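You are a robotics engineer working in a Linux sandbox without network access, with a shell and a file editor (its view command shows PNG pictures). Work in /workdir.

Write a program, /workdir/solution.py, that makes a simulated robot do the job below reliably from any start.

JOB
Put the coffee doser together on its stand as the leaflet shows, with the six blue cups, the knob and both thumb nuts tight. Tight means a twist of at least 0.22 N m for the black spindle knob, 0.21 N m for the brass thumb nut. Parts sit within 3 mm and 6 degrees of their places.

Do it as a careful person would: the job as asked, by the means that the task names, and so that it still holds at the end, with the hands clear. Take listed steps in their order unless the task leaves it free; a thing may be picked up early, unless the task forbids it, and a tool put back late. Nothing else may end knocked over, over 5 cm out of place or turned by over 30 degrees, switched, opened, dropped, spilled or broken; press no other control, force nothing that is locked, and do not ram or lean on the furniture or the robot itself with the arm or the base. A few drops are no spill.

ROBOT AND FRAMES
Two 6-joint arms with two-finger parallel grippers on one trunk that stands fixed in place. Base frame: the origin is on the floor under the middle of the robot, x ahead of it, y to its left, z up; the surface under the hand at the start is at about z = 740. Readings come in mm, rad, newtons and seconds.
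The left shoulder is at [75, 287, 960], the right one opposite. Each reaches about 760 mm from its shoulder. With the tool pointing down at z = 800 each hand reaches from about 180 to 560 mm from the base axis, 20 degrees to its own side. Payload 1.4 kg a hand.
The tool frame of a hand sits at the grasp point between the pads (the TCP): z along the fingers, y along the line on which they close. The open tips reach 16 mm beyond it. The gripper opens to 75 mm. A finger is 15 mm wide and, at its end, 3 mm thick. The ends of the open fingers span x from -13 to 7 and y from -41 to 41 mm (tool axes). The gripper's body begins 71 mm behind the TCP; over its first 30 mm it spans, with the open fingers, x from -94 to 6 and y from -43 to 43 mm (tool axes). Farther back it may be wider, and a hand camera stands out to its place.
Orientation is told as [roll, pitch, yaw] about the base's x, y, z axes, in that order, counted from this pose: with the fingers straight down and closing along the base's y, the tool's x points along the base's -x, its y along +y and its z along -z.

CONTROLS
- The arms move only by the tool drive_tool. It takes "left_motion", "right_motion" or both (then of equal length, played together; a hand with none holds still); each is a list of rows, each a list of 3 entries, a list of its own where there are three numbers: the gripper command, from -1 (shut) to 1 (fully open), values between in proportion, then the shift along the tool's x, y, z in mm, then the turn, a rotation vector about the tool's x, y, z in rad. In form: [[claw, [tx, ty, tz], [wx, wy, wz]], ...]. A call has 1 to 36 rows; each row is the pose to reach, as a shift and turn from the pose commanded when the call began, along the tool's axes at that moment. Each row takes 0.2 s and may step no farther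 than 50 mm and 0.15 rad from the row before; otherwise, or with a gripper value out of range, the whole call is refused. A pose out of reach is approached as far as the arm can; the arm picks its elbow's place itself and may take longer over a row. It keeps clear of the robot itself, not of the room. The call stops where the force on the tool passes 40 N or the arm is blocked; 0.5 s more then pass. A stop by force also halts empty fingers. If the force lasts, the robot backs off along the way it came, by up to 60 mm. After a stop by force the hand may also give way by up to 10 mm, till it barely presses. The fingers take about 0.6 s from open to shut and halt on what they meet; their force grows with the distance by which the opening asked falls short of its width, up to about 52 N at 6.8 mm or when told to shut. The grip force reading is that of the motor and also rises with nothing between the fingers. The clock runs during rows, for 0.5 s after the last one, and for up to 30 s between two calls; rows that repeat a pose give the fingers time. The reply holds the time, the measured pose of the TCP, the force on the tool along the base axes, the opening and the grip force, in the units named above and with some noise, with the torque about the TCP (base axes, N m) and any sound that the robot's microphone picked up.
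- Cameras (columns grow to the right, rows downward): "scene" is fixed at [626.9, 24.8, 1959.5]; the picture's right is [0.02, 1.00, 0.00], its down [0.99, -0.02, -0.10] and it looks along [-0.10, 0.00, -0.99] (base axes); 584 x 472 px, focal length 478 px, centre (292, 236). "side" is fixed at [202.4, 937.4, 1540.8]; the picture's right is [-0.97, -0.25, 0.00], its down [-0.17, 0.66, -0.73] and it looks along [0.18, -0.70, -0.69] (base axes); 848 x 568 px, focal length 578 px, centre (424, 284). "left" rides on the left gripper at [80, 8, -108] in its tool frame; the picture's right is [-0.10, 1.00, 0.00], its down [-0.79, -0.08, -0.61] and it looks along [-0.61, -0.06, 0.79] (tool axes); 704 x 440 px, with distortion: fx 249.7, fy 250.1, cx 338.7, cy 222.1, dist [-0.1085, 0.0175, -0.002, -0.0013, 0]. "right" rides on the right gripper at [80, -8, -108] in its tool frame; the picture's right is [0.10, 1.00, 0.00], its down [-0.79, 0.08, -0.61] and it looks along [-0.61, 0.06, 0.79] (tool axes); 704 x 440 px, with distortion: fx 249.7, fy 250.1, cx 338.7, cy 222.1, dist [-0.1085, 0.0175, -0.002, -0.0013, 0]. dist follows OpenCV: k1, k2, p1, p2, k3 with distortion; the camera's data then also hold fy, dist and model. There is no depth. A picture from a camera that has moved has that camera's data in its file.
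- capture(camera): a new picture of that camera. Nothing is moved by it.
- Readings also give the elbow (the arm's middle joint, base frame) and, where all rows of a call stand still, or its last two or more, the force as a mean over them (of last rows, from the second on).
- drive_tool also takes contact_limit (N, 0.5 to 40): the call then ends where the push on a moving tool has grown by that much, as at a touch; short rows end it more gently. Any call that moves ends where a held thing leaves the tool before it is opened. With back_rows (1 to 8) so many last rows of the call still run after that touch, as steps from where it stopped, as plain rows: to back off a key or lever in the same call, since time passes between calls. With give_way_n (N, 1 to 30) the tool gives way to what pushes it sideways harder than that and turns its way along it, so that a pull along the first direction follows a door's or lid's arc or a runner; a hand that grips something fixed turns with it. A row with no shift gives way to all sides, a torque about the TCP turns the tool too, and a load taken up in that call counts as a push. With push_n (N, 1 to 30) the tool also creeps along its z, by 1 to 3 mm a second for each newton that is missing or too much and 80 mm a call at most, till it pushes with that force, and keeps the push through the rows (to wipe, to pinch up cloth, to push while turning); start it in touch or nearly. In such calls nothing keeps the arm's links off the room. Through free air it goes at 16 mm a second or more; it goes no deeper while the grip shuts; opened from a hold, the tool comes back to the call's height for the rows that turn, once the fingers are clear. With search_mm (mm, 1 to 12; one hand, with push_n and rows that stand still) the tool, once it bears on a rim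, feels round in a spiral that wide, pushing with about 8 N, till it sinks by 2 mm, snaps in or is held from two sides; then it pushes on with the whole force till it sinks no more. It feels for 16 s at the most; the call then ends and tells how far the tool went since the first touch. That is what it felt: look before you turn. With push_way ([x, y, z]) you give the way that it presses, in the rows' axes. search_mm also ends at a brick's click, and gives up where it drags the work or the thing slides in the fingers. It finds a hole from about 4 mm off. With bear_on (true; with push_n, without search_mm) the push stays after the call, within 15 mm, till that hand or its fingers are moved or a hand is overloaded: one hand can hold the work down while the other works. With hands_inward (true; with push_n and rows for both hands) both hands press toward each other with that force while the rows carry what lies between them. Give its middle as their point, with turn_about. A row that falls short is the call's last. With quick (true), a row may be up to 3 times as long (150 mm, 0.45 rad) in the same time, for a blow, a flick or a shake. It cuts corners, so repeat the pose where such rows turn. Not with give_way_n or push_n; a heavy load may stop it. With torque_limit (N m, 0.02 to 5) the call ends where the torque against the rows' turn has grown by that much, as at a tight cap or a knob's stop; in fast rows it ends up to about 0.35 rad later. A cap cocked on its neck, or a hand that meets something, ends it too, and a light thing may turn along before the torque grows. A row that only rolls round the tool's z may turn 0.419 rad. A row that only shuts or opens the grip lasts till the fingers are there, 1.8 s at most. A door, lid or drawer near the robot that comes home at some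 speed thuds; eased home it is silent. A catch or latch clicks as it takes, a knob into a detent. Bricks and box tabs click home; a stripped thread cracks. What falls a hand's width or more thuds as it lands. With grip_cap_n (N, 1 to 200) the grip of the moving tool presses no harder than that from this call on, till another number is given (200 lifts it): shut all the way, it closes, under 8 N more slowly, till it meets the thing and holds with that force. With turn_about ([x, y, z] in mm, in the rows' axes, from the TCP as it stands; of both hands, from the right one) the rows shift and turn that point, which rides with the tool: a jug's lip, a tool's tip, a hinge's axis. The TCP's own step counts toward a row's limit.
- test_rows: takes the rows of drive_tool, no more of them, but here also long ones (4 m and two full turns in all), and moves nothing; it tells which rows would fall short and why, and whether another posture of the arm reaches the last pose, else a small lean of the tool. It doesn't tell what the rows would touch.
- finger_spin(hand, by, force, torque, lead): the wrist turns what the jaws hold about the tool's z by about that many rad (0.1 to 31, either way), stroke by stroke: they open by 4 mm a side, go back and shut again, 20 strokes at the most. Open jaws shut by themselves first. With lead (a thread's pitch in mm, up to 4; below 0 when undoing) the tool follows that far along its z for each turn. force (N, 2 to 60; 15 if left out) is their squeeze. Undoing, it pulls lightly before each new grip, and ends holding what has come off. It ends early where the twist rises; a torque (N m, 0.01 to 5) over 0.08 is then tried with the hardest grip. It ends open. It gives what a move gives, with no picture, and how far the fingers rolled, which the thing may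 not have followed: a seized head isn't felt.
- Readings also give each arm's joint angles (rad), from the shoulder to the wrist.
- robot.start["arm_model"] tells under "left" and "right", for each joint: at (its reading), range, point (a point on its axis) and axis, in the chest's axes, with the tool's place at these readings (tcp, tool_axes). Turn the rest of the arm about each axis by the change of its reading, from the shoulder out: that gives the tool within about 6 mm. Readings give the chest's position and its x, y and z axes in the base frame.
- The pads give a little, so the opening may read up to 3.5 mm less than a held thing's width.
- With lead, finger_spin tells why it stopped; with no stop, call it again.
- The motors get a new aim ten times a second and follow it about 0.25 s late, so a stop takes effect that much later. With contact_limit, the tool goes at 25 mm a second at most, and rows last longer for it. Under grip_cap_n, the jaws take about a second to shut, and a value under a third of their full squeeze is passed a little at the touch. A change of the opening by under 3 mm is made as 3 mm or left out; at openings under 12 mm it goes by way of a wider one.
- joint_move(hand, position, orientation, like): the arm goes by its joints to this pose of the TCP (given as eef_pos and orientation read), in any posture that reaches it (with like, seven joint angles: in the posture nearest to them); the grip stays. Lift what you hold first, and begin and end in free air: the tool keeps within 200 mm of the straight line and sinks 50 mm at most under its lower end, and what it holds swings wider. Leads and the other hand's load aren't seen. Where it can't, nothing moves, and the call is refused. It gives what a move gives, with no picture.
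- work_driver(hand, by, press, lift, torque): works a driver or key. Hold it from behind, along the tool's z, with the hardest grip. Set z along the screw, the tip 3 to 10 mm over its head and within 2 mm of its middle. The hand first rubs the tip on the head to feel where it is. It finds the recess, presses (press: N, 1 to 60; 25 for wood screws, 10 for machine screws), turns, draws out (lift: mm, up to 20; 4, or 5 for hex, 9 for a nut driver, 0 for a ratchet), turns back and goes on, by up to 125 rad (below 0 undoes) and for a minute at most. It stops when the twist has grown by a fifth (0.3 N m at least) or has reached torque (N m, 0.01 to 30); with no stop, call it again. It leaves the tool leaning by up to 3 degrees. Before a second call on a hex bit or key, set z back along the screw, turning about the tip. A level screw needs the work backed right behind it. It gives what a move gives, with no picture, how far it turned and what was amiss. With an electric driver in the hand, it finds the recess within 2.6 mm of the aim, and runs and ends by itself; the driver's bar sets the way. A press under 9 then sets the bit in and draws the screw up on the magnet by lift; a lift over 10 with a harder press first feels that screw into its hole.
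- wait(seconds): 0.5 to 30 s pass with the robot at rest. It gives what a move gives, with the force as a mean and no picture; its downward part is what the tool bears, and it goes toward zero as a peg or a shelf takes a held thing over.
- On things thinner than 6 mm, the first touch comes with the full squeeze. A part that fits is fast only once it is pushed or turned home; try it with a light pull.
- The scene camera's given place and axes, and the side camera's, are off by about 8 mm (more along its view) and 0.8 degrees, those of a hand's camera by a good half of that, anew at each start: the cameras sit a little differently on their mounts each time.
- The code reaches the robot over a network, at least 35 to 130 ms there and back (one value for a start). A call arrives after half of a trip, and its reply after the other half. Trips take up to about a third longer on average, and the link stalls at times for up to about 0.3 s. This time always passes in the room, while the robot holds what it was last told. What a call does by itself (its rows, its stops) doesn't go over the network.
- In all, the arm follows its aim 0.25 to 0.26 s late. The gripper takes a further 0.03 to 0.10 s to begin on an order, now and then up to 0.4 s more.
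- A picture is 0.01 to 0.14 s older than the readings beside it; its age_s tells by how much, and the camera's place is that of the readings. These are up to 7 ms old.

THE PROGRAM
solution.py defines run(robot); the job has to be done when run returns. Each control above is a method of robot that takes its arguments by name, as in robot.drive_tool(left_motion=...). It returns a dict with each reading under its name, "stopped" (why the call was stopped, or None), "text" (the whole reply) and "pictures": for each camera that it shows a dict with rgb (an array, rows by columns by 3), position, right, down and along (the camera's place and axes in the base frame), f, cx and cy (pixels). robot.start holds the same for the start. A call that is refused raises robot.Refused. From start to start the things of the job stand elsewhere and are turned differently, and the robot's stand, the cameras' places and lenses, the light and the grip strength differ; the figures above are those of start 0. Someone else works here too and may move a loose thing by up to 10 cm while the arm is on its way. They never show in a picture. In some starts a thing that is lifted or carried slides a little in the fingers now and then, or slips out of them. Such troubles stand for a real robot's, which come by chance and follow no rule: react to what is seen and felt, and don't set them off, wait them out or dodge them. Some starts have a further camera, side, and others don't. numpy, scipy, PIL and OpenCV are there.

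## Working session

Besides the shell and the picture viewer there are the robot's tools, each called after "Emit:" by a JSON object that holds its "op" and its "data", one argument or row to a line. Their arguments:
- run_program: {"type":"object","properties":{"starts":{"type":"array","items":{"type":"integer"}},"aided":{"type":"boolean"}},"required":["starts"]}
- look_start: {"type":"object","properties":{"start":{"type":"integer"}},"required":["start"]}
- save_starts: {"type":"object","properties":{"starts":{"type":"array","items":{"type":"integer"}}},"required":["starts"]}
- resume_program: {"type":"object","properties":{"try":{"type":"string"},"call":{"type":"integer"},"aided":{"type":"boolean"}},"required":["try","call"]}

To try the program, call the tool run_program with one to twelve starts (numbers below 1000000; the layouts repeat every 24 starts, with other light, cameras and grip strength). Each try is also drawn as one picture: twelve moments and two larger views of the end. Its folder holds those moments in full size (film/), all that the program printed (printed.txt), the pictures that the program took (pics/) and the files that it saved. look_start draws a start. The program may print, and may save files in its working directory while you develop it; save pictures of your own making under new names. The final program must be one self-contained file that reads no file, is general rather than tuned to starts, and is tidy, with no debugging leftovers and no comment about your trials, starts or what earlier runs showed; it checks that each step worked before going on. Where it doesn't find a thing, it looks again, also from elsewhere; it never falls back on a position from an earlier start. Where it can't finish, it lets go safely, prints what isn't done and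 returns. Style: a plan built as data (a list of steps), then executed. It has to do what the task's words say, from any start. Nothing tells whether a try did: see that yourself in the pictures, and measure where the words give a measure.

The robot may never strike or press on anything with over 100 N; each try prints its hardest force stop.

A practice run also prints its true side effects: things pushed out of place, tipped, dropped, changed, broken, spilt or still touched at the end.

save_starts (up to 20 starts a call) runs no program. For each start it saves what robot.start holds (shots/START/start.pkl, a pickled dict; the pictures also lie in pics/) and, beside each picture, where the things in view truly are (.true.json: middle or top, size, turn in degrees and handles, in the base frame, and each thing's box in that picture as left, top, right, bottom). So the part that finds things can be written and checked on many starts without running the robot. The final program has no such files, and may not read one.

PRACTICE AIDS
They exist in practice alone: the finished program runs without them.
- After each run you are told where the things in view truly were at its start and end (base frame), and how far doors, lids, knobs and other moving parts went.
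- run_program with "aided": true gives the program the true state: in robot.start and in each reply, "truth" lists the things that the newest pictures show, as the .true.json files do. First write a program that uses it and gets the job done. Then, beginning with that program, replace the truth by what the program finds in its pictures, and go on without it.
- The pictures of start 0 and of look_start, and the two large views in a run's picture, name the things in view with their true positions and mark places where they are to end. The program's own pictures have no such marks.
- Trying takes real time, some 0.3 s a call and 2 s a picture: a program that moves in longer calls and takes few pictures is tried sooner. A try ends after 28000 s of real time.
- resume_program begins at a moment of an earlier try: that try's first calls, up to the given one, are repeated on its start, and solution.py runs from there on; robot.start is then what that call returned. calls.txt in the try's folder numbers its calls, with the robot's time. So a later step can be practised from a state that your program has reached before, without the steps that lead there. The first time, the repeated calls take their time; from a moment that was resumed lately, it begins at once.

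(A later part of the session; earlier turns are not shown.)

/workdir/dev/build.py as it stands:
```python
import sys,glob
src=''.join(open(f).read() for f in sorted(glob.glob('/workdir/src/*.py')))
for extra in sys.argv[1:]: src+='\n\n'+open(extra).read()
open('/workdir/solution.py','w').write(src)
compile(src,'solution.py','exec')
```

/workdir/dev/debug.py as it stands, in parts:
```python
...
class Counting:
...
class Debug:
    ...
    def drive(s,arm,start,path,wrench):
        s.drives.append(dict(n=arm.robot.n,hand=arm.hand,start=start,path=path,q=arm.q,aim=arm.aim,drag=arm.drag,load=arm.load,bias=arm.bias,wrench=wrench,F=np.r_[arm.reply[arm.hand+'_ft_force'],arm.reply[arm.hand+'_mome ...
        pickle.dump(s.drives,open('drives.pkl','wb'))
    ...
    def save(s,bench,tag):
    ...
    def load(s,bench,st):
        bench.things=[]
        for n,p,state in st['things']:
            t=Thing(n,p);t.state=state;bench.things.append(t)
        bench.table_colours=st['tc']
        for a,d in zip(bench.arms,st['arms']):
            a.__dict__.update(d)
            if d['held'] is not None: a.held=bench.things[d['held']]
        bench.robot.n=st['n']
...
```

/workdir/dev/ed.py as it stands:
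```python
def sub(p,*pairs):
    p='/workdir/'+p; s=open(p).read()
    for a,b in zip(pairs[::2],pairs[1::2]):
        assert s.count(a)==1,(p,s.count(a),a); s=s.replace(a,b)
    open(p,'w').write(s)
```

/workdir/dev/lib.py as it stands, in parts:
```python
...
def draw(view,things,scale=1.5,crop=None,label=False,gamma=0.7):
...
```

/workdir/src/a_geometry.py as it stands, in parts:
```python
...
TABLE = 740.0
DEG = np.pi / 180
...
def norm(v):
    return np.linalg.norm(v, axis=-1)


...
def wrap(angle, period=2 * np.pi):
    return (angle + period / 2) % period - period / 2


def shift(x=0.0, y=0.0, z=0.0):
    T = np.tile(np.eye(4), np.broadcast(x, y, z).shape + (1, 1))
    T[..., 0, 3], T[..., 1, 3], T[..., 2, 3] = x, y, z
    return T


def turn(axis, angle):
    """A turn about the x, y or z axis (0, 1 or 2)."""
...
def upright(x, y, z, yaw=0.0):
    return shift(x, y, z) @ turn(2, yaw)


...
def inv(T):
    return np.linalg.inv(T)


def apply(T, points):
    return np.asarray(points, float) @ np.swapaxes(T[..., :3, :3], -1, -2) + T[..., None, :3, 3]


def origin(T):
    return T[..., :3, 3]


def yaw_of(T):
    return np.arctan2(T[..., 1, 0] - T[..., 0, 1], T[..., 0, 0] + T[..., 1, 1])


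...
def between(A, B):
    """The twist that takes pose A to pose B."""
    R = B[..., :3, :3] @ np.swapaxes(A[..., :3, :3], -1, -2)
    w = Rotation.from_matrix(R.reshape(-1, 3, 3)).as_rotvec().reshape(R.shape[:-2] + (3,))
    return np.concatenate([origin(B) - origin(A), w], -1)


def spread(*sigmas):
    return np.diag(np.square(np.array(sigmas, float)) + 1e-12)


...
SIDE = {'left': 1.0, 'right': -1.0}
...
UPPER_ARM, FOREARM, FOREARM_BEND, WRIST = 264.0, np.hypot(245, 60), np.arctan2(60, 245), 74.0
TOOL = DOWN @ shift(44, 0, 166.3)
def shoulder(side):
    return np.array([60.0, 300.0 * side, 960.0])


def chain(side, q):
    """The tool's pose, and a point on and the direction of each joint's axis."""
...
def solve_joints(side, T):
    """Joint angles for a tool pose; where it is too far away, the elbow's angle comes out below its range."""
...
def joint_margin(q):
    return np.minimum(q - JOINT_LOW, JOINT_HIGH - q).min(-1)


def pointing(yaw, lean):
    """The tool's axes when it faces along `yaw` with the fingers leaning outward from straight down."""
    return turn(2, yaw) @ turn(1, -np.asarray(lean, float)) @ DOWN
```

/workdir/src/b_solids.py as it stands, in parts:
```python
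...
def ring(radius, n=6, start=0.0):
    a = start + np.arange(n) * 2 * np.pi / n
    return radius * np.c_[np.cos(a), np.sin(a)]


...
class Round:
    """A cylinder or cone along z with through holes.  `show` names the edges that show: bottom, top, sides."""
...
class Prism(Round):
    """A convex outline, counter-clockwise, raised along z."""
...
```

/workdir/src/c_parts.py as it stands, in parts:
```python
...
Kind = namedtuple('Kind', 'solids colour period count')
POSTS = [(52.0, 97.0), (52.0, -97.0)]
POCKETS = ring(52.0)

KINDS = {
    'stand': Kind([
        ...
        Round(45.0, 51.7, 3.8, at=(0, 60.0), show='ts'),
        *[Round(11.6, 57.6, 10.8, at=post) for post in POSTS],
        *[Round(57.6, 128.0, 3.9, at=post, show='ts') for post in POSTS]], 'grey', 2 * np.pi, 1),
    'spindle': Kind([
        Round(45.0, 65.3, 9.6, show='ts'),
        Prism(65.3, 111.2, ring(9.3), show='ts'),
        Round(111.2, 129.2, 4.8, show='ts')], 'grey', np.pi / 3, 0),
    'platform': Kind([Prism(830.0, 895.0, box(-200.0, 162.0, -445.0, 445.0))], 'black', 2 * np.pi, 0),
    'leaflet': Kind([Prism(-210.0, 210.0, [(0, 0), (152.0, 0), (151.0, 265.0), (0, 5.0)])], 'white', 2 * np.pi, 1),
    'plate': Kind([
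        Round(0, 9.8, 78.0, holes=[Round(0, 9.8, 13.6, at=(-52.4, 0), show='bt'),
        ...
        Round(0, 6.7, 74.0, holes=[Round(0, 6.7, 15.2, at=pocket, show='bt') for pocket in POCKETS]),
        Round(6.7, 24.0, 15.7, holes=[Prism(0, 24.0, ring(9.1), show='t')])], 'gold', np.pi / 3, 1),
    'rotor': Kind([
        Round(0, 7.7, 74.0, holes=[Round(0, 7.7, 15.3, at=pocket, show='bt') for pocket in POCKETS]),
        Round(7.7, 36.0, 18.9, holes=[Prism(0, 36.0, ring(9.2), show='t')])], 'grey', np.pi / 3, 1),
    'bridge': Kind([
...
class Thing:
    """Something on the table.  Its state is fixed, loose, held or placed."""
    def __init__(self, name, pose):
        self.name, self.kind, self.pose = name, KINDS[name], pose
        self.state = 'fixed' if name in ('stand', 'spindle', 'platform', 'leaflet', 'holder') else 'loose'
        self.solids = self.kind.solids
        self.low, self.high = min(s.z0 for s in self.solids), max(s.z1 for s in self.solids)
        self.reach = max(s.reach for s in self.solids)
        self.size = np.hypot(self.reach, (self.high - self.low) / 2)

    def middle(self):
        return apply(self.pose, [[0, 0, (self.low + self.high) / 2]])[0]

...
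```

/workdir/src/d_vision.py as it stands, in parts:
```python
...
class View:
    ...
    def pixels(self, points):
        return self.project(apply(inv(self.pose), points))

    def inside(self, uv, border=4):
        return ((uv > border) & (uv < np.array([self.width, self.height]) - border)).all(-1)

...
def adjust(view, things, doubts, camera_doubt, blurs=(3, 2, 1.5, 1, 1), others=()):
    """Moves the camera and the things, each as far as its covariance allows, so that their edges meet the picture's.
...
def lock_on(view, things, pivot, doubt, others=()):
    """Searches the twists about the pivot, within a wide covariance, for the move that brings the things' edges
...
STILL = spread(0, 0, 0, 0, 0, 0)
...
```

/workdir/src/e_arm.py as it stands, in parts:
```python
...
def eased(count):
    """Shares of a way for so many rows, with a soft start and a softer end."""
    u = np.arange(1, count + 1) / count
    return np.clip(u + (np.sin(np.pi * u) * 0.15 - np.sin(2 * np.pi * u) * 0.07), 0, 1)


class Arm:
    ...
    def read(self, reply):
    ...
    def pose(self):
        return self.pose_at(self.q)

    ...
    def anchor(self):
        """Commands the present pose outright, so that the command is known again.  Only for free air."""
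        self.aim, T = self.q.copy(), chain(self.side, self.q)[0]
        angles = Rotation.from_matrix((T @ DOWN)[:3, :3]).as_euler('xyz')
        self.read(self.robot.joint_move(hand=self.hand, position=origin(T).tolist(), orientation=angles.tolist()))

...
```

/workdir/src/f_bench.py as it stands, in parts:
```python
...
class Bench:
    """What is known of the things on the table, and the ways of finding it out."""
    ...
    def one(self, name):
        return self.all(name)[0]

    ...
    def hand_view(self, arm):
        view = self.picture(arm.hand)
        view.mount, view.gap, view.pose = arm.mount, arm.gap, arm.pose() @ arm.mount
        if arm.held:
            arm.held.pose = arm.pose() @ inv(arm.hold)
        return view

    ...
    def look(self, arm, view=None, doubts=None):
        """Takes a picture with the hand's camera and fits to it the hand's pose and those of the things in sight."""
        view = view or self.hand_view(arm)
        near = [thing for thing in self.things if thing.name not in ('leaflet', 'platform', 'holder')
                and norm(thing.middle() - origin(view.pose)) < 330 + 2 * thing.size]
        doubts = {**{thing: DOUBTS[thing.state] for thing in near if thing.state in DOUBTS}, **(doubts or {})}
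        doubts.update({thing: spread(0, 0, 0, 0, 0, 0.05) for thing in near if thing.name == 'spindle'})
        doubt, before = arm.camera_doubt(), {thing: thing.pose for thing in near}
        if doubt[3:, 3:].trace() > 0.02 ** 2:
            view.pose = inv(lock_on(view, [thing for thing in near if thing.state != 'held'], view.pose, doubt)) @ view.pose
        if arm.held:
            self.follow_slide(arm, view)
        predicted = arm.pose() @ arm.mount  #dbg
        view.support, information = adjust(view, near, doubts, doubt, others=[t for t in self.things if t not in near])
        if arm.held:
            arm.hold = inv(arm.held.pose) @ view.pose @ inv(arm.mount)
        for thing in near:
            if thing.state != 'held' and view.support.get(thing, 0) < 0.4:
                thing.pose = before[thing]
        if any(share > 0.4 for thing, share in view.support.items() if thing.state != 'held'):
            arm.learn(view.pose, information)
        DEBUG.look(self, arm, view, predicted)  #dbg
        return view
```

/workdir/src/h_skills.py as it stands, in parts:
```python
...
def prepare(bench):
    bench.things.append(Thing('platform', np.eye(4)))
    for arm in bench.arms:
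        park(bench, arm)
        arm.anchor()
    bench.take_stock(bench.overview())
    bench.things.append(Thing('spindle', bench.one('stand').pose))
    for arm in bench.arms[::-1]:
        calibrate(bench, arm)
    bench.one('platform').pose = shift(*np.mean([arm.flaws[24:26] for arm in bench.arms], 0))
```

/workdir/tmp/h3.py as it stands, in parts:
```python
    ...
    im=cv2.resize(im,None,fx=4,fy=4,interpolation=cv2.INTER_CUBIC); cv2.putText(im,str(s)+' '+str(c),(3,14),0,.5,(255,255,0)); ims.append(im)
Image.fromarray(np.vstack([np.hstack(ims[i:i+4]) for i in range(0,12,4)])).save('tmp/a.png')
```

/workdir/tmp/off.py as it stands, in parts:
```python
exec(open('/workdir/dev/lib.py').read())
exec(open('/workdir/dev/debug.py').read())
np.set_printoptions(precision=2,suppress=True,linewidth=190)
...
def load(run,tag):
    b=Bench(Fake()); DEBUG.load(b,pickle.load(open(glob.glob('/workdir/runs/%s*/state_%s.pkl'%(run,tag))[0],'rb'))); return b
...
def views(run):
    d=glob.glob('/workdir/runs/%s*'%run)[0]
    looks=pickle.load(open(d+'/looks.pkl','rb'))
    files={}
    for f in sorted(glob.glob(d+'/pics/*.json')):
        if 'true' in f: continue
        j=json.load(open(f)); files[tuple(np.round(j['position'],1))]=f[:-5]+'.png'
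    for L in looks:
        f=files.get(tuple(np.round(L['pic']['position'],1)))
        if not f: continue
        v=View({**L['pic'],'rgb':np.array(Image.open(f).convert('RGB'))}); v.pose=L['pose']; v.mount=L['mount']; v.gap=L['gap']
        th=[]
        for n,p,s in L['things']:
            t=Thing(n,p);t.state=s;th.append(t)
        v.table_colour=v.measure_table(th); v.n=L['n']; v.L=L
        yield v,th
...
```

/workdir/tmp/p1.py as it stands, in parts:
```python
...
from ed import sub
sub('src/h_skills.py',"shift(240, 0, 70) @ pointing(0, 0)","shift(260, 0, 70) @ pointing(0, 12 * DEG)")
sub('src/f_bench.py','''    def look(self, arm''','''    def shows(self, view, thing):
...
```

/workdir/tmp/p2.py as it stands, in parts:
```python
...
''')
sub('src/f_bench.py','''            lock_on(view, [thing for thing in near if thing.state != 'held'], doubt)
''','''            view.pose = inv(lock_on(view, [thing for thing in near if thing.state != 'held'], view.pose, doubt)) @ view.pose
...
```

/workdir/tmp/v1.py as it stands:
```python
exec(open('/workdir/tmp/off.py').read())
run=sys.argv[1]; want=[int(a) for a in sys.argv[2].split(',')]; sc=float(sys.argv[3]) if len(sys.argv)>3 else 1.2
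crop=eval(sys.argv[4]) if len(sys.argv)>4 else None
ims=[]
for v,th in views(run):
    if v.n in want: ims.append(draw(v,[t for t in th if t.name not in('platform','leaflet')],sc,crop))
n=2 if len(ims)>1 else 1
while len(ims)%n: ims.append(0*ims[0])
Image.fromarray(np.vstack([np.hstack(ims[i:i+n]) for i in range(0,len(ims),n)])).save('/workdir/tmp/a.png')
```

```bash
cd /workdir && cat > tmp/b5.py <<'E'
exec(open('/workdir/tmp/off.py').read())
def slack(side,T):
    # mm of radial reach to spare
    T=T@inv(TOOL); x,y,z=np.moveaxis(origin(T)-shoulder(side),-1,0); az=np.arctan2(y,x); M=turn(2,-az)@T
    p=np.arctan2(M[...,0,2],M[...,2,2]); r,z=np.hypot(x,y)-20+WRIST*np.sin(p),z+WRIST*np.cos(p)
    return UPPER_ARM+FOREARM-np.hypot(r,z)
for st in [(518,155),(518,105),(518,5),(568,155),(568,55),(568,5),(468,5)]:
  for roll in (0,8,12,20,30):
    row=[]
    for spot in (0,30,60,90):
        best=(-999,)
        for side in (1,-1):
          for lean in range(0,65,5):
            for yaw in (90,-90):
              for sp in (spot,-spot):
                for r in (roll,-roll):
                  T=upright(st[0]+52,st[1],TABLE+103+28+8,yaw*DEG)@shift(sp,0,0)@turn(0,r*DEG)@pointing(0,lean*DEG)@shift(z=-8)
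                  q=solve_joints(side,T); q[2]=max(q[2],1)
                  if joint_margin(q)>0.03: best=max(best,(int(slack(side,T)),side,lean,yaw,sp,r))
        row.append(best)
    print(st,roll,row)
E
python3 tmp/b5.py
```

```text
(518, 155) 0 [(15, 1, 60, -90, 0, 0), (21, 1, 60, -90, 30, 0), (25, 1, 60, -90, 60, 0), (26, 1, 60, -90, 90, 0)]
(518, 155) 8 [(43, 1, 60, -90, 0, 8), (48, 1, 60, -90, 30, 8), (52, 1, 60, -90, 60, 8), (52, 1, 60, -90, 90, 8)]
(518, 155) 12 [(57, 1, 60, -90, 0, 12), (62, 1, 60, -90, 30, 12), (65, 1, 60, -90, 60, 12), (65, 1, 60, -90, 90, 12)]
(518, 155) 20 [(87, 1, 55, -90, 0, 20), (89, 1, 60, -90, 30, 20), (91, 1, 60, -90, 60, 20), (91, 1, 60, -90, 90, 20)]
(518, 155) 30 [(126, 1, 45, -90, 0, 30), (127, 1, 35, -90, -30, 30), (127, 1, 35, -90, -60, 30), (127, 1, 25, -90, -90, 30)]
(518, 105) 0 [(24, 1, 60, -90, 0, 0), (26, 1, 60, -90, 30, 0), (26, 1, 60, -90, 60, 0), (23, 1, 60, -90, 90, 0)]
(518, 105) 8 [(51, 1, 60, -90, 0, 8), (52, 1, 60, -90, 30, 8), (51, 1, 60, -90, 60, 8), (48, 1, 60, -90, 90, 8)]
(518, 105) 12 [(64, 1, 60, -90, 0, 12), (65, 1, 60, -90, 30, 12), (64, 1, 60, -90, 60, 12), (60, 1, 60, -90, 90, 12)]
(518, 105) 20 [(91, 1, 60, -90, 0, 20), (91, 1, 60, -90, 30, 20), (89, 1, 60, -90, 60, 20), (85, 1, 40, -90, -90, 20)]
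(518, 105) 30 [(124, 1, 55, -90, 0, 30), (125, 1, 50, -90, -30, 30), (126, 1, 45, -90, -60, 30), (127, 1, 35, -90, -90, 30)]
(518, 5) 0 [(22, 1, 60, -90, 0, 0), (25, 1, 60, -90, -30, 0), (26, 1, 60, -90, -60, 0), (25, 1, 60, -90, -90, 0)]
(518, 5) 8 [(46, 1, 60, -90, 0, 8), (51, 1, 60, -90, -30, 8), (52, 1, 60, -90, -60, 8), (52, 1, 60, -90, -90, 8)]
(518, 5) 12 [(58, 1, 60, -90, 0, 12), (63, 1, 60, -90, -30, 12), (65, 1, 60, -90, -60, 12), (65, 1, 60, -90, -90, 12)]
(518, 5) 20 [(82, 1, 60, -90, 0, 20), (87, 1, 60, -90, -30, 20), (91, 1, 60, -90, -60, 20), (91, 1, 60, -90, -90, 20)]
(518, 5) 30 [(109, 1, 60, -90, 0, 30), (116, 1, 60, -90, -30, 30), (121, 1, 60, -90, -60, 30), (123, 1, 60, -90, -90, 30)]
(568, 155) 0 [(-33, 1, 60, -90, 0, 0), (-28, 1, 60, -90, 30, 0), (-24, 1, 60, -90, 60, 0), (-23, 1, 60, -90, 90, 0)]
(568, 155) 8 [(-5, 1, 60, -90, 0, 8), (0, 1, 60, -90, 30, 8), (2, 1, 60, -90, 60, 8), (3, 1, 60, -90, 90, 8)]
(568, 155) 12 [(9, 1, 55, -90, 0, 12), (13, 1, 60, -90, 30, 12), (15, 1, 60, -90, 60, 12), (16, 1, 60, -90, 90, 12)]
(568, 155) 20 [(39, 1, 50, -90, 0, 20), (40, 1, 60, -90, 30, 20), (42, 1, 60, -90, 60, 20), (41, 1, 60, -90, 90, 20)]
(568, 155) 30 [(78, 1, 45, -90, 0, 30), (79, 1, 35, -90, -30, 30), (80, 1, 30, -90, -60, 30), (80, 1, 25, -90, -90, 30)]
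(568, 55) 0 [(-23, 1, 60, -90, 0, 0), (-24, 1, 60, -90, 30, 0), (-26, 1, 60, -90, -60, 0), (-23, -1, 60, 90, -90, 0)]
(568, 55) 8 [(2, 1, 60, -90, 0, 8), (2, 1, 60, -90, -30, 8), (0, 1, 60, -90, -60, 8), (1, -1, 60, 90, -90, -8)]
(568, 55) 12 [(15, 1, 60, -90, 0, 12), (16, 1, 60, -90, -30, 12), (14, 1, 60, -90, -60, 12), (14, -1, 60, 90, -90, -12)]
(568, 55) 20 [(41, 1, 60, -90, 0, 20), (42, 1, 60, -90, -30, 20), (41, 1, 60, -90, -60, 20), (39, 1, 55, -90, -90, 20)]
(568, 55) 30 [(71, 1, 60, -90, 0, 30), (74, 1, 55, -90, -30, 30), (76, 1, 50, -90, -60, 30), (77, 1, 45, -90, -90, 30)]
(568, 5) 0 [(-26, 1, 60, -90, 0, 0), (-23, 1, 60, -90, -30, 0), (-23, 1, 60, -90, -60, 0), (-24, 1, 60, -90, -90, 0)]
(568, 5) 8 [(-1, 1, 60, -90, 0, 8), (1, 1, 60, -90, -30, 8), (3, 1, 60, -90, -60, 8), (2, 1, 60, -90, -90, 8)]
(568, 5) 12 [(10, 1, 60, -90, 0, 12), (14, 1, 60, -90, -30, 12), (16, 1, 60, -90, -60, 12), (16, -1, 60, 90, -90, -12)]
(568, 5) 20 [(34, 1, 60, -90, 0, 20), (39, 1, 60, -90, -30, 20), (41, 1, 60, -90, -60, 20), (42, 1, 60, -90, -90, 20)]
(568, 5) 30 [(62, 1, 60, -90, 0, 30), (68, 1, 60, -90, -30, 30), (72, 1, 60, -90, -60, 30), (74, 1, 55, -90, -90, 30)]
(468, 5) 0 [(71, 1, 60, -90, 0, 0), (75, 1, 60, -90, -30, 0), (76, 1, 60, -90, -60, 0), (75, -1, 60, 90, -90, 0)]
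(468, 5) 8 [(95, 1, 60, -90, 0, 8), (99, 1, 60, -90, -30, 8), (102, 1, 60, -90, -60, 8), (102, -1, 60, 90, -90, -8)]
(468, 5) 12 [(106, 1, 60, -90, 0, 12), (112, 1, 60, -90, -30, 12), (115, 1, 60, -90, -60, 12), (115, -1, 60, 90, -90, -12)]
(468, 5) 20 [(129, 1, 60, -90, 0, 20), (136, 1, 60, -90, -30, 20), (140, 1, 60, -90, -60, 20), (141, 1, 60, -90, -90, 20)]
(468, 5) 30 [(156, 1, 60, -90, 0, 30), (164, 1, 60, -90, -30, 30), (170, 1, 60, -90, -60, 30), (172, 1, 60, -90, -90, 30)]
```

```bash
cd /workdir && cat > tmp/x1.py <<'E'
exec(open('/workdir/tmp/off.py').read())
ims=[]
for s in (49,50,51,54,60,62):
    V=list(views('019_start%d'%s)); row=[]
    for v,th in [V[i] for i in (0,4,7,11)]:
        S=[t for t in th if t.name=='stand'][0]; sp=[t for t in th if t.name=='spindle'][0]
        u,w=v.pixels(apply(S.pose,[(0,0,95)]))[0].astype(int)
        im=cv2.copyMakeBorder(v.rgb,60,60,60,60,cv2.BORDER_CONSTANT)[w+60-32:w+60+32,u+60-24:u+60+24]
        im=cv2.resize((255*(im/255.)**0.7).astype(np.uint8),None,fx=4,fy=4,interpolation=cv2.INTER_CUBIC)
        az=np.arctan2(*(origin(v.pose)-origin(S.pose))[1::-1])/DEG
        cv2.putText(im,'%d az%.0f y%.0f'%(s,az,wrap(yaw_of(sp.pose)-yaw_of(S.pose))/DEG),(2,12),0,.45,(255,255,0)); row.append(im)
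    ims.append(np.hstack(row))
Image.fromarray(np.hstack([np.vstack(ims[:3]),np.vstack(ims[3:])])).save('tmp/a.png')
E
python3 tmp/x1.py
```

```text
(no output)
```

View /workdir/tmp/a.png

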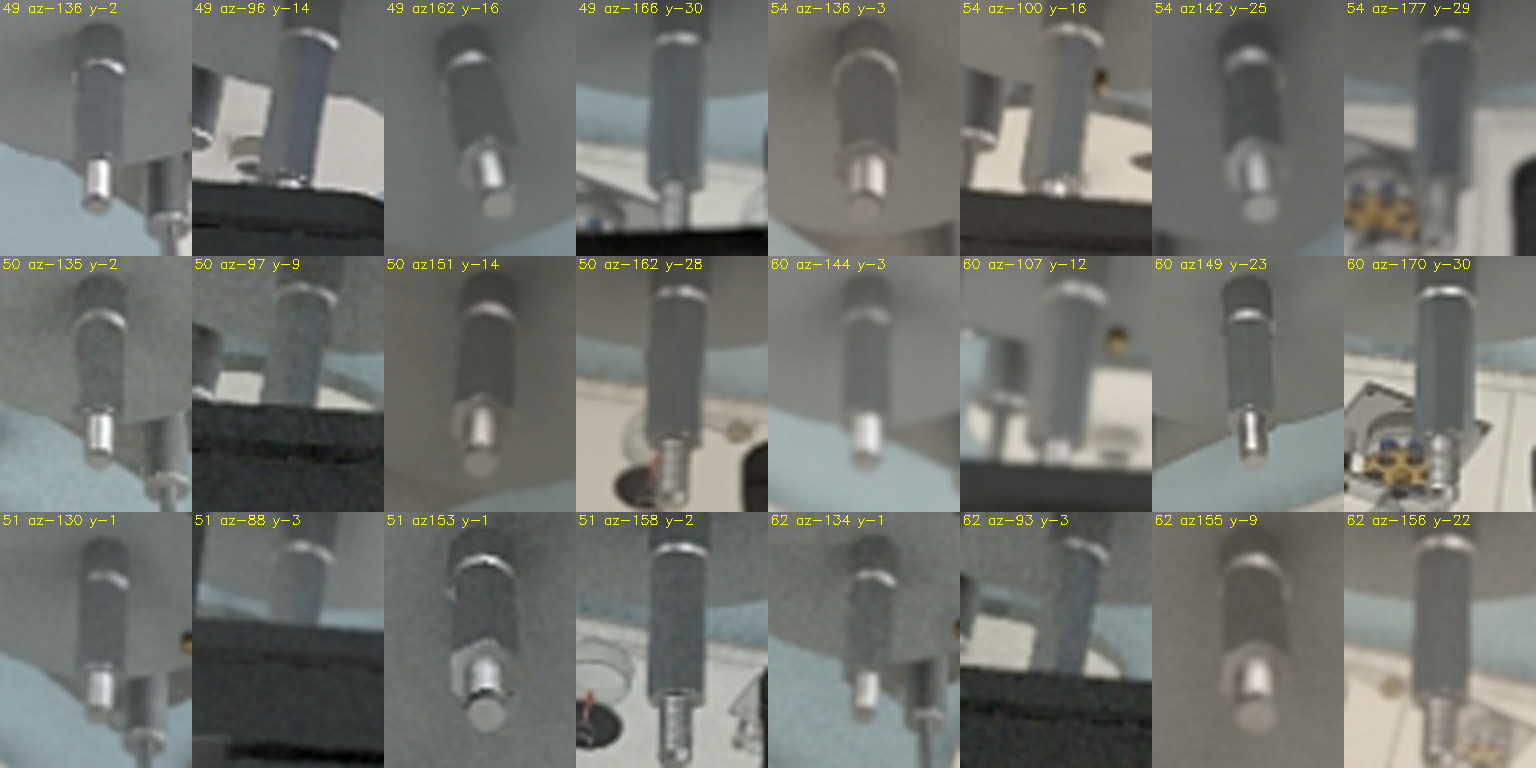

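```bash
cd /workdir && cat > tmp/x2.py <<'E'
exec(open('/workdir/tmp/off.py').read())
A=np.arange(0,60,5)
for s in (49,50,51,54,55,56,60,61,62,67,70):
    sc=np.zeros(len(A))
    for v,th in views('019_start%d'%s):
        S=[t for t in th if t.name=='stand'][0]; sp=[t for t in th if t.name=='spindle'][0]
        for i,a in enumerate(A):
            sp.pose=S.pose@turn(2,a*DEG)
            sc[i]+=adjust(v,[sp],{},STILL,(0.7,),[t for t in th if t is not sp])[0].get(sp,0)
    print(s,A[sc.argmax()],(sc/14).round(2))
ims=[]
for v,th in views('016_start0'):
    for t in th:
        if t.name in('rotor','disc') and t.state=='loose' and norm(origin(v.pose)-t.middle())<235 and v.inside(v.pixels(t.middle()[None]),60)[0]:
            u,w=v.pixels(t.middle()[None])[0].astype(int)
            im=draw(v,[t],4,(u-50,w-50,u+50,w+50)); ims.append(im)
Image.fromarray(np.hstack(ims[:4])).save('tmp/a.png'); print(len(ims))
E
python3 tmp/x2.py
```

```text
49 30 [0.42 0.42 0.44 0.45 0.49 0.53 0.55 0.52 0.49 0.45 0.44 0.43]
50 30 [0.39 0.39 0.39 0.42 0.45 0.48 0.49 0.48 0.45 0.43 0.41 0.4 ]
51 30 [0.37 0.37 0.38 0.4  0.42 0.44 0.46 0.45 0.42 0.4  0.38 0.37]
54 30 [0.39 0.39 0.39 0.41 0.44 0.47 0.49 0.48 0.45 0.42 0.41 0.4 ]
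55 30 [0.4  0.41 0.42 0.43 0.46 0.5  0.53 0.53 0.49 0.45 0.43 0.41]
56 30 [0.45 0.45 0.46 0.48 0.52 0.56 0.59 0.58 0.53 0.49 0.46 0.45]
60 30 [0.43 0.43 0.44 0.46 0.5  0.53 0.55 0.53 0.51 0.47 0.45 0.43]
61 30 [0.36 0.37 0.38 0.41 0.43 0.46 0.47 0.46 0.43 0.4  0.37 0.36]
62 30 [0.37 0.37 0.37 0.39 0.41 0.44 0.46 0.45 0.42 0.39 0.38 0.37]
67 30 [0.41 0.42 0.42 0.43 0.45 0.47 0.48 0.47 0.44 0.42 0.4  0.41]
70 30 [0.43 0.42 0.43 0.45 0.48 0.52 0.54 0.53 0.51 0.47 0.44 0.43]
7
```

View /workdir/tmp/a.png

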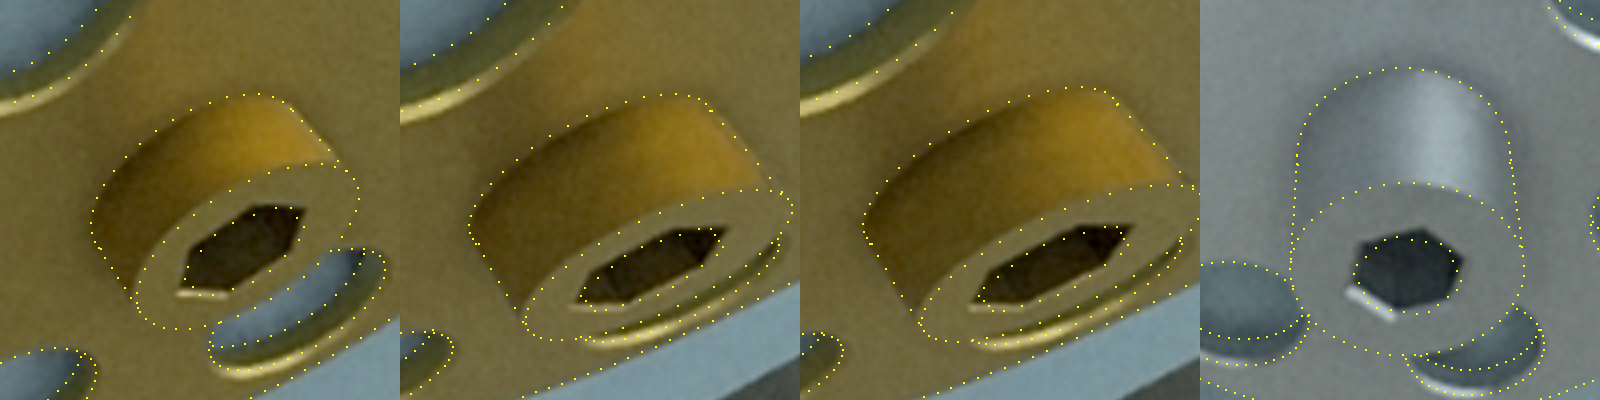

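```bash
cd /workdir && python3 - <<'E'
exec(open('dev/ed.py').read())
sub('src/c_parts.py',"""        *[Round(11.6, 57.6, 10.8, at=post) for post in POSTS],
        *[Round(57.6, 128.0, 3.9, at=post, show='ts') for post in POSTS]], 'grey', 2 * np.pi, 1),
    'spindle': Kind([
        Round(45.0, 65.3, 9.6, show='ts'),
        Prism(65.3, 111.2, ring(9.3), show='ts'),
        Round(111.2, 129.2, 4.8, show='ts')], 'grey', np.pi / 3, 0),
""","""        Round(45.0, 65.3, 9.6, show='ts'),
        Prism(65.3, 111.2, 9.3 * HEXAGON, show='ts'),
        Round(111.2, 129.2, 4.8, show='ts'),
        *[Round(11.6, 57.6, 10.8, at=post) for post in POSTS],
        *[Round(57.6, 128.0, 3.9, at=post, show='ts') for post in POSTS]], 'grey', 2 * np.pi, 1),
""","POCKETS = ring(52.0)\n","POCKETS = ring(52.0)\nHEXAGON = ring(1.0, start=30 * DEG)\n","ring(9.1)","9.7 * HEXAGON","ring(9.2)","9.7 * HEXAGON","('stand', 'spindle', 'platform'","('stand', 'platform'")
sub('src/f_bench.py',"        doubts.update({thing: spread(0, 0, 0, 0, 0, 0.05) for thing in near if thing.name == 'spindle'})\n","")
sub('src/h_skills.py',"    bench.things.append(Thing('spindle', bench.one('stand').pose))\n","")
sub('tmp/off.py',"for n,p,s in L['things']:\n","for n,p,s in L['things']:\n            if n=='spindle': continue\n")
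sub('dev/debug.py',"        for n,p,state in st['things']:\n","        for n,p,state in st['things']:\n            if n=='spindle': continue\n")
E
python3 tmp/v1.py 019_start66 23,25,11,13 1.1; cat runs/019_start66/calls.txt | tail -8 | cut -c1-300
```

```text
19 53.2 s capture
20 61.2 s drive_tool
21 64.2 s drive_tool
22 70.5 s drive_tool
23 70.6 s capture
24 73.9 s drive_tool
25 73.9 s capture
26 77.7 s drive_tool
```

View /workdir/tmp/a.png

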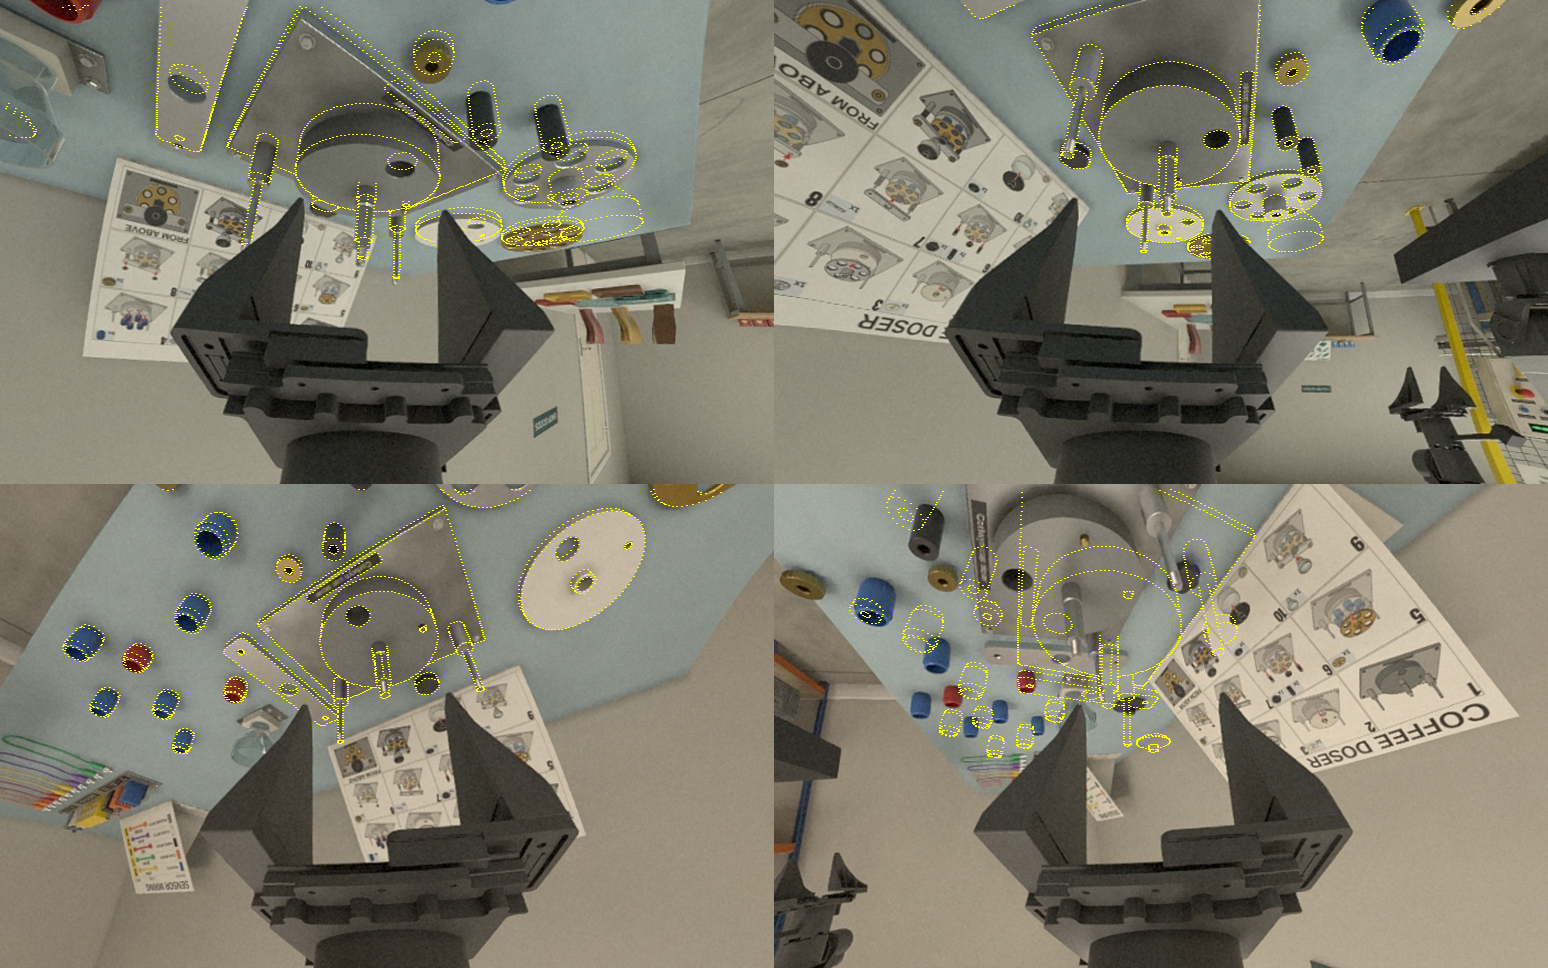

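```bash
cd /workdir && cat > tmp/x3.py <<'E'
exec(open('/workdir/tmp/off.py').read())
D=pickle.load(open('runs/019_start66/drives.pkl','rb'))
for d in D: print(d['n'],d['hand'],len(d['path']),'end',d['path'][-1].round(3),'q-err',((d['q']-d['path'][-1])*1e3).round(),d['F'])
for v,th in views('019_start66'):
    side=SIDE[v.L['hand']]; read=chain(side,v.L['q'])[0]@v.mount
    th=[t for t in th if t.name not in('platform','leaflet','hopper','holder')]
    S=[t for t in th if t.name=='stand'][0]
    for k in range(3):
        v.pose=inv(lock_on(v,th,v.pose,spread(*[20/(1+k)]*3,*[.05/(1+k)]*3)))@v.pose
    sup=adjust(v,th,{},spread(5,5,5,.02,.02,.02))[0]
    print(v.n,v.L['q'],origin(read),between(read,v.pose)*[1,1,1,1e3,1e3,1e3],round(sup[S],2),v.L['pic']['age_s'] if 'age_s' in v.L['pic'] else '')
E
python3 tmp/x3.py
```

```text
1 left 17 end [-1.45 -0.05  1.66  1.32  1.57 -0.  ] q-err [-1. -8. 10. -4. -6. -3.] [ 0.3  -0.6  -0.9   0.    0.04 -0.01]
3 right 18 end [-1.45 -0.05  1.66  1.32  1.57 -0.  ] q-err [-3.  1. -3. -0. -6. -3.] [ 0.8  -2.7   0.5   0.    0.05 -0.02]
6 right 25 end [0.61 0.77 0.7  1.46 1.57 0.  ] q-err [-1. -2.  6.  3.  8.  9.] [-3.8  -3.7  -2.8   0.01 -0.01 -0.02]
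8 right 9 end [0.84 1.08 0.36 1.27 1.95 0.77] q-err [  1.  22. -18.  -6.   2.   0.] [ 0.8   0.    0.6  -0.01  0.05  0.04]
10 right 9 end [0.63 0.48 1.67 0.34 1.59 0.01] q-err [ 1. -4.  8. -5. -3. -1.] [ 2.1   2.4   0.   -0.05  0.05 -0.06]
12 right 9 end [ 0.41  1.02  0.46  1.22  1.21 -0.74] q-err [  3. -19.  51. -22.   3.   1.] [-5.9  -1.9  -1.8  -0.02 -0.06 -0.05]
14 right 7 end [ 0.41  0.91  0.92  1.2   1.45 -1.08] q-err [-1. -1. -2. 17. -1. -1.] [ 1.3   1.3  -0.5   0.02  0.   -0.06]
16 right 20 end [0.84 0.93 0.86 1.23 1.7  1.1 ] q-err [  0.   8. -15.  17.   3.   1.] [ 0.4  -1.4   1.    0.01  0.04  0.03]
18 right 13 end [0.63 1.07 0.51 0.77 1.59 0.01] q-err [  0.  -6.  14. -20.  -2.   2.] [-4.9  -3.1  -1.7   0.03 -0.04 -0.04]
21 right 31 end [-1.49 -0.08  1.72  1.27  1.59 -0.03] q-err [ -4.  -5.   0.   5.   4. -11.] [ 1.1  -2.    1.7  -0.01 -0.01 -0.05]
22 left 23 end [0.45 0.76 0.72 1.45 1.57 0.  ] q-err [  0.   7. -11.  13.   4.   3.] [-0.9   1.   -0.5   0.    0.04 -0.05]
24 left 9 end [ 0.2   1.05  0.41  1.42  1.15 -0.82] q-err [-1. 33. -6. -4.  2. -1.] [ 7.3  -1.1   0.9   0.07  0.07  0.03]
7 [0.61 0.77 0.7  1.47 1.58 0.01] [ 349.78 -107.62 1085.77] [  4.75  -5.87   2.95 -31.92  46.33 -10.75] 0.68 0.026
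9 [0.85 1.1  0.35 1.27 1.96 0.77] [331.46  86.14 993.22] [  2.95 -10.86  -7.69 -42.53  38.19  -5.01] 0.67 0.04
11 [0.63 0.48 1.68 0.33 1.58 0.01] [353.62 -93.55 934.88] [  3.52  -8.9   -3.11 -30.55  49.02  -2.76] 0.63 0.05
13 [ 0.42  1.    0.51  1.2   1.21 -0.74] [ 516.86 -167.58 1001.89] [  0.15  -8.43  -3.7  -19.82  51.53  -7.36] 0.67 0.027
15 [ 0.41  0.91  0.92  1.22  1.45 -1.08] [ 508.61 -216.41  975.4 ] [  2.94  -7.29  -0.76 -19.8   44.05 -11.92] 0.65 0.041
17 [0.85 0.94 0.85 1.24 1.7  1.1 ] [278.65  92.66 975.6 ] [  7.26  -8.1   -3.66 -41.67  38.34 -10.52] 0.65 0.026
19 [0.63 1.06 0.53 0.75 1.58 0.01] [472.04 -11.17 969.18] [  1.63 -10.21  -4.38 -36.71  48.73   1.18] 0.65 0.033
23 [0.45 0.76 0.71 1.47 1.58 0.  ] [ 370.33  155.25 1082.13] [ -15.53  -12.33   -9.17  -21.4  -105.39   30.2 ] 0.62 0.021
25 [ 0.2   1.08  0.41  1.41  1.16 -0.82] [515.39 276.23 984.49] [  -5.35   -7.77   31.57  -29.95 -260.03   32.7 ] 0.62 0.021
```

```bash
cd /workdir && ls runs/019_start66/film; cat runs/019_start66/printed.txt | tail -20 | cut -c1-200; cat > tmp/x4.py <<'E'
exec(open('/workdir/tmp/off.py').read())
for s in (49,50,51,54,55,56,60,61,62,67,70):
  for h in 'rl':
    o=[]
    for v,th in views('019_start%d'%s):
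        if v.L['hand'][0]!=h: continue
        side=SIDE[v.L['hand']]; read=chain(side,v.L['q'])[0]@v.mount
        w=turn(2,side*v.L['q'][0])[:3,:3]@between(read,v.pose)[3:]*1e3; o.append(w)
    o=np.array(o).round().astype(int); print(s,h,'x',o[:,0],'y',o[:,1],'z',o[:,2])
E
python3 tmp/x4.py; python3 - <<'E'
from PIL import Image; import glob,numpy as np
f=sorted(glob.glob('/workdir/runs/019_start66/film/*'))[-4:]
ims=[np.array(Image.open(x).convert('RGB').resize((760,510))) for x in f]
Image.fromarray(np.vstack([np.hstack(ims[:2]),np.hstack(ims[2:])])).save('/workdir/tmp/a.png'); print(f)
E
```

```text
00_0s.png
01_5s.png
02_10s.png
03_11s.png
04_32s.png
05_39s.png
06_44s.png
07_49s.png
08_61s.png
09_71s.png
10_78s.png
11_78s.png
  File "solution.py", line 1389, in run
    try: prepare(bench); DEBUG.save(bench,'ready')
         ~~~~~~~^^^^^^^
  File "solution.py", line 1225, in prepare
    calibrate(bench, arm)
    ~~~~~~~~~^^^^^^^^^^^^
  File "solution.py", line 1206, in calibrate
    travel(bench, arm, within_reach(arm, pose))
    ~~~~~~^^^^^^^^^^^^^^^^^^^^^^^^^^^^^^^^^^^^^
  File "solution.py", line 1195, in travel
    arm.drive(route(arm, goal, bench.things))
    ~~~~~~~~~^^^^^^^^^^^^^^^^^^^^^^^^^^^^^^^^
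  File "solution.py", line 873, in drive
    self.send(aims + aims[-1:] * rest, gaps + gaps[-1:] * rest, **options)
    ~~~~~~~~~^^^^^^^^^^^^^^^^^^^^^^^^^^^^^^^^^^^^^^^^^^^^^^^^^^^^^^^^^^^^^
  File "solution.py", line 844, in send
    raise Trouble(f'the {self.hand} arm was stopped: {self.reply["stopped"]}')
<run_path>.Trouble: the left arm was stopped: stopped in row 11 (left hand): the arm was blocked; the commanded pose is now the measured one
49 r x [19 15 11 16 21 18  7] y [45 48 52 39 42 46 48] z [ 9 19 18 18  8  7 31]
49 l x [44 46 49 51 47 45 49] y [ 7 -6 -2  8 -2 -6  2] z [-18  -6   4  -7 -26 -21   7]
50 r x [ -6  -3  -4  -7 -12 -12   3] y [18  5 35 21 23 14 19] z [-32 -31 -29 -32 -29 -37 -28]
50 l x [-32 -37 -42 -32 -21 -26 -47] y [ -5  12 -12 -25 -16  -6  -6] z [42 34 21 30 45 48 17]
51 r x [ 4  7 15  5 -1  0 13] y [-12 -23  12  -3  -5 -16  -9] z [-18 -17  -9 -15 -16 -21 -11]
51 l x [30 37 38 34 31 29 39] y [-22 -37 -27 -18 -29 -34 -23] z [-23 -11  -6 -17 -27 -23  -3]
54 r x [-17 -20 -17 -17 -15 -19 -17] y [50 55 52 47 48 52 52] z [ 4  4  2  3  6  5 -1]
54 l x [19 19 19 20 22 22 18] y [21 14 16 18 16 10 21] z [12 17 19 15  8 14 20]
55 r x [ -1 -12 -22 -15  -4   1 -30] y [62 79 62 47 53 65 65] z [32 28 32 30 35 29 30]
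55 l x [ 9  8 19 19 15  3 21] y [39 31 32 45 38 32 39] z [-31 -20 -24 -28 -28 -25 -21]
56 r x [11 14 26 15  1 -1 30] y [-35 -58 -42 -21 -36 -48 -38] z [-60 -56 -47 -56 -66 -66 -45]
56 l x [-7 -6  1 -2 -4 -8  6] y [-47 -57 -50 -41 -49 -57 -47] z [-26 -20 -28 -25 -21 -16 -26]
60 r x [-17 -23 -13 -14 -17 -24 -10] y [11 12 16 15 15 15 19] z [ -6 -12 -11 -13  -8 -10 -13]
60 l x [-12 -13 -11  -9  -6  -9 -11] y [44 51 48 43 44 43 49] z [11  9  2  6 16 16 -1]
61 r x [ -8  -6  -1  -6 -11 -14   7] y [-32 -42 -27 -22 -29 -35 -30] z [-18 -16 -19 -19 -19 -17 -18]
61 l x [-12 -13 -25 -16  -5  -3 -30] y [73 93  0 63 41 77 38] z [32 31 24 25 36 38 15]
62 r x [5 6 7 5 8 8 1] y [ 4  8 18  0 -2  8  4] z [ 6  7 17  6  6  4 13]
62 l x [  1  11  32  12  -6 -11  40] y [ -1 -28  -2  26   4 -16   2] z [-67 -57 -60 -60 -62 -62 -57]
67 r x [ 8 11  6  6  3 12  8] y [ 2 -3 -2 -3 -7 -4 -1] z [ 1  4  8  2 -2 -5 11]
67 l x [21 31 45 29 16 19 50] y [-12 -35 -14  10 -11 -28 -10] z [-48 -36 -32 -40 -49 -45 -28]
70 r x [-27 -27 -31 -29 -24 -25 -33] y [61 75 67 51 54 56 68] z [39 38 34 35 42 42 32]
70 l x [-26 -32 -33 -26 -19 -30 -32] y [-48 -34 -46 -53 -47 -47 -42] z [45 35 27 33 45 45 21]
['/workdir/runs/019_start66/film/08_61s.png', '/workdir/runs/019_start66/film/09_71s.png', '/workdir/runs/019_start66/film/10_78s.png', '/workdir/runs/019_start66/film/11_78s.png']
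```

View /workdir/tmp/a.png

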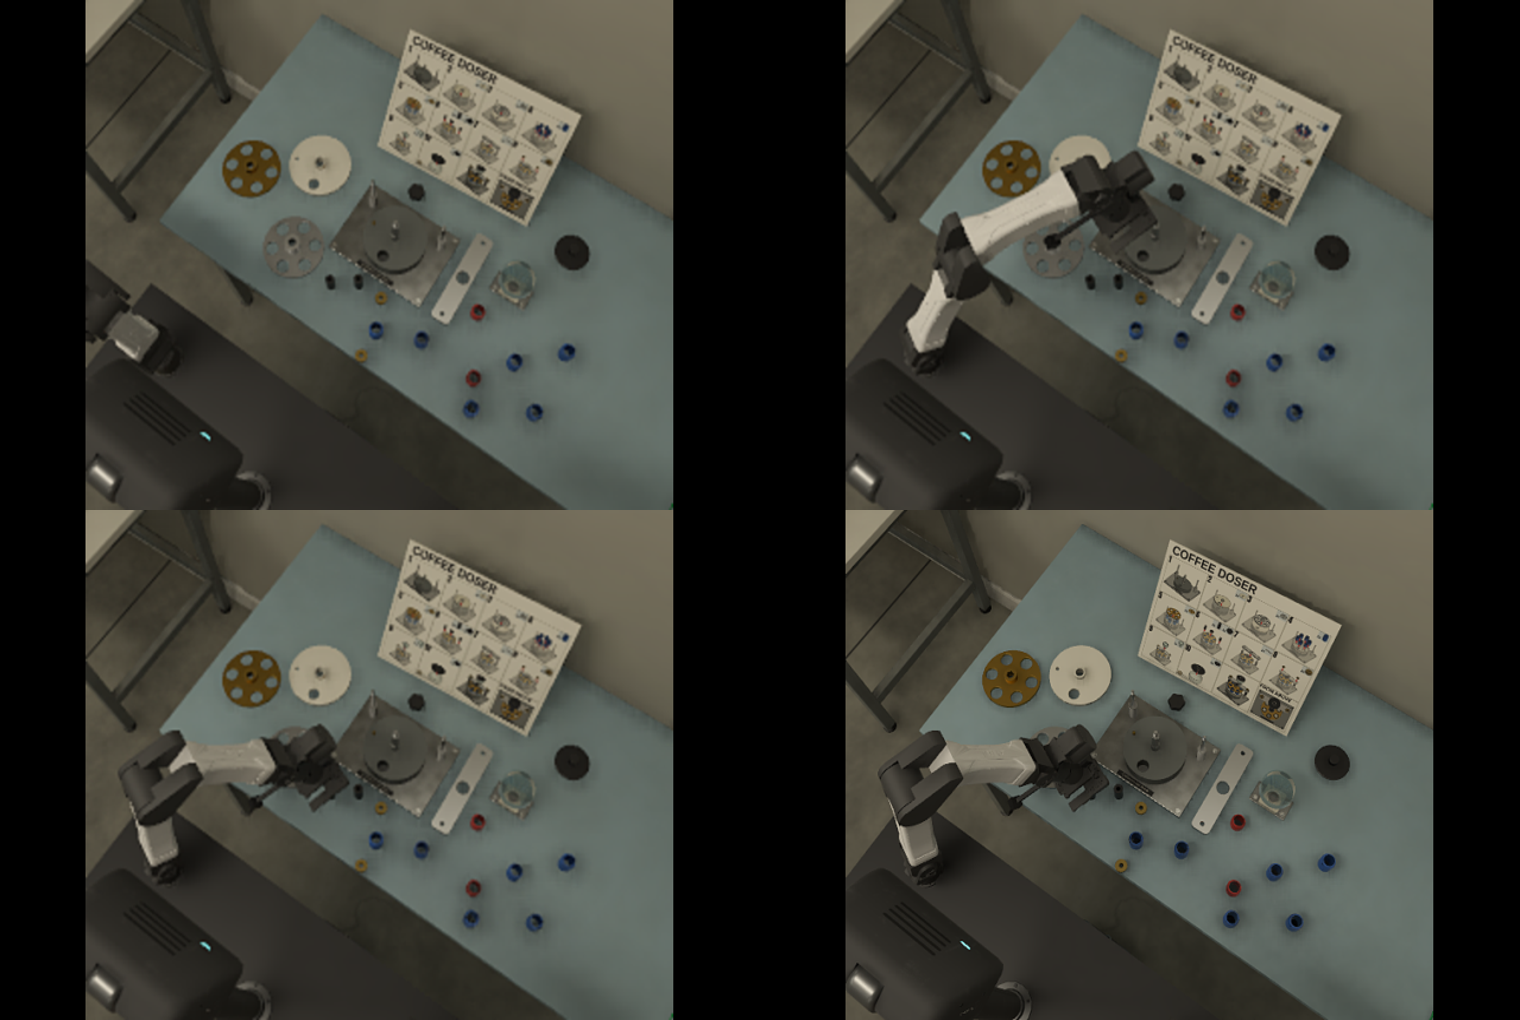

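```bash
cd /workdir && cat > tmp/e9.py <<'E'
def run(robot):
    bench=Bench(Counting(robot)); arm=bench.arms[0]
    L=[l for l in pickle.load(open('/workdir/runs/019_start66/looks.pkl','rb')) if l['n']==23][0]
    th=[Thing(n,p) for n,p,s in L['things'] if n not in('spindle','platform','leaflet','hopper','holder')]
    arm.mount=L['mount']; arm.anchor(); last=L['pose']@inv(chain(1,L['q'])[0]@arm.mount)
    A=np.array([0.45,0.76,0.72,1.45,1.57,0]);B=np.array([0.2,1.05,0.41,1.42,1.15,-0.82]);C=np.array([.45,.48,1.67,.34,1.57,0])
    for q in [A,(2*A+B)/3,(A+2*B)/3,B,(3*B+C)/4,(B+C)/2,(B+3*C)/4,C,(A+C)/2,A]:
        try: arm.drive(arm.q+(q-arm.q)*eased(6)[:,None])
        except Trouble as e: print(e)
        v=bench.hand_view(arm); read=v.pose; v.pose=last@read
        for k in range(3):
            v.pose=inv(lock_on(v,th,v.pose,spread(*[20/(1+k)]*3,*[.05/(1+k)]*3)))@v.pose
        sup=adjust(v,th,{},spread(5,5,5,.02,.02,.02))[0]; last=v.pose@inv(read)
        print((arm.q*100).round(),'lag',(arm.aim-arm.q)*1e3,'d',between(read,v.pose)*[1,1,1,1e3,1e3,1e3],round(sup[th[0]],2),bench.robot.pic['position']-origin(read),arm.reply['left_ft_force'])
E
python3 dev/build.py dev/debug.py tmp/e9.py
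```

```text
(no output)
```

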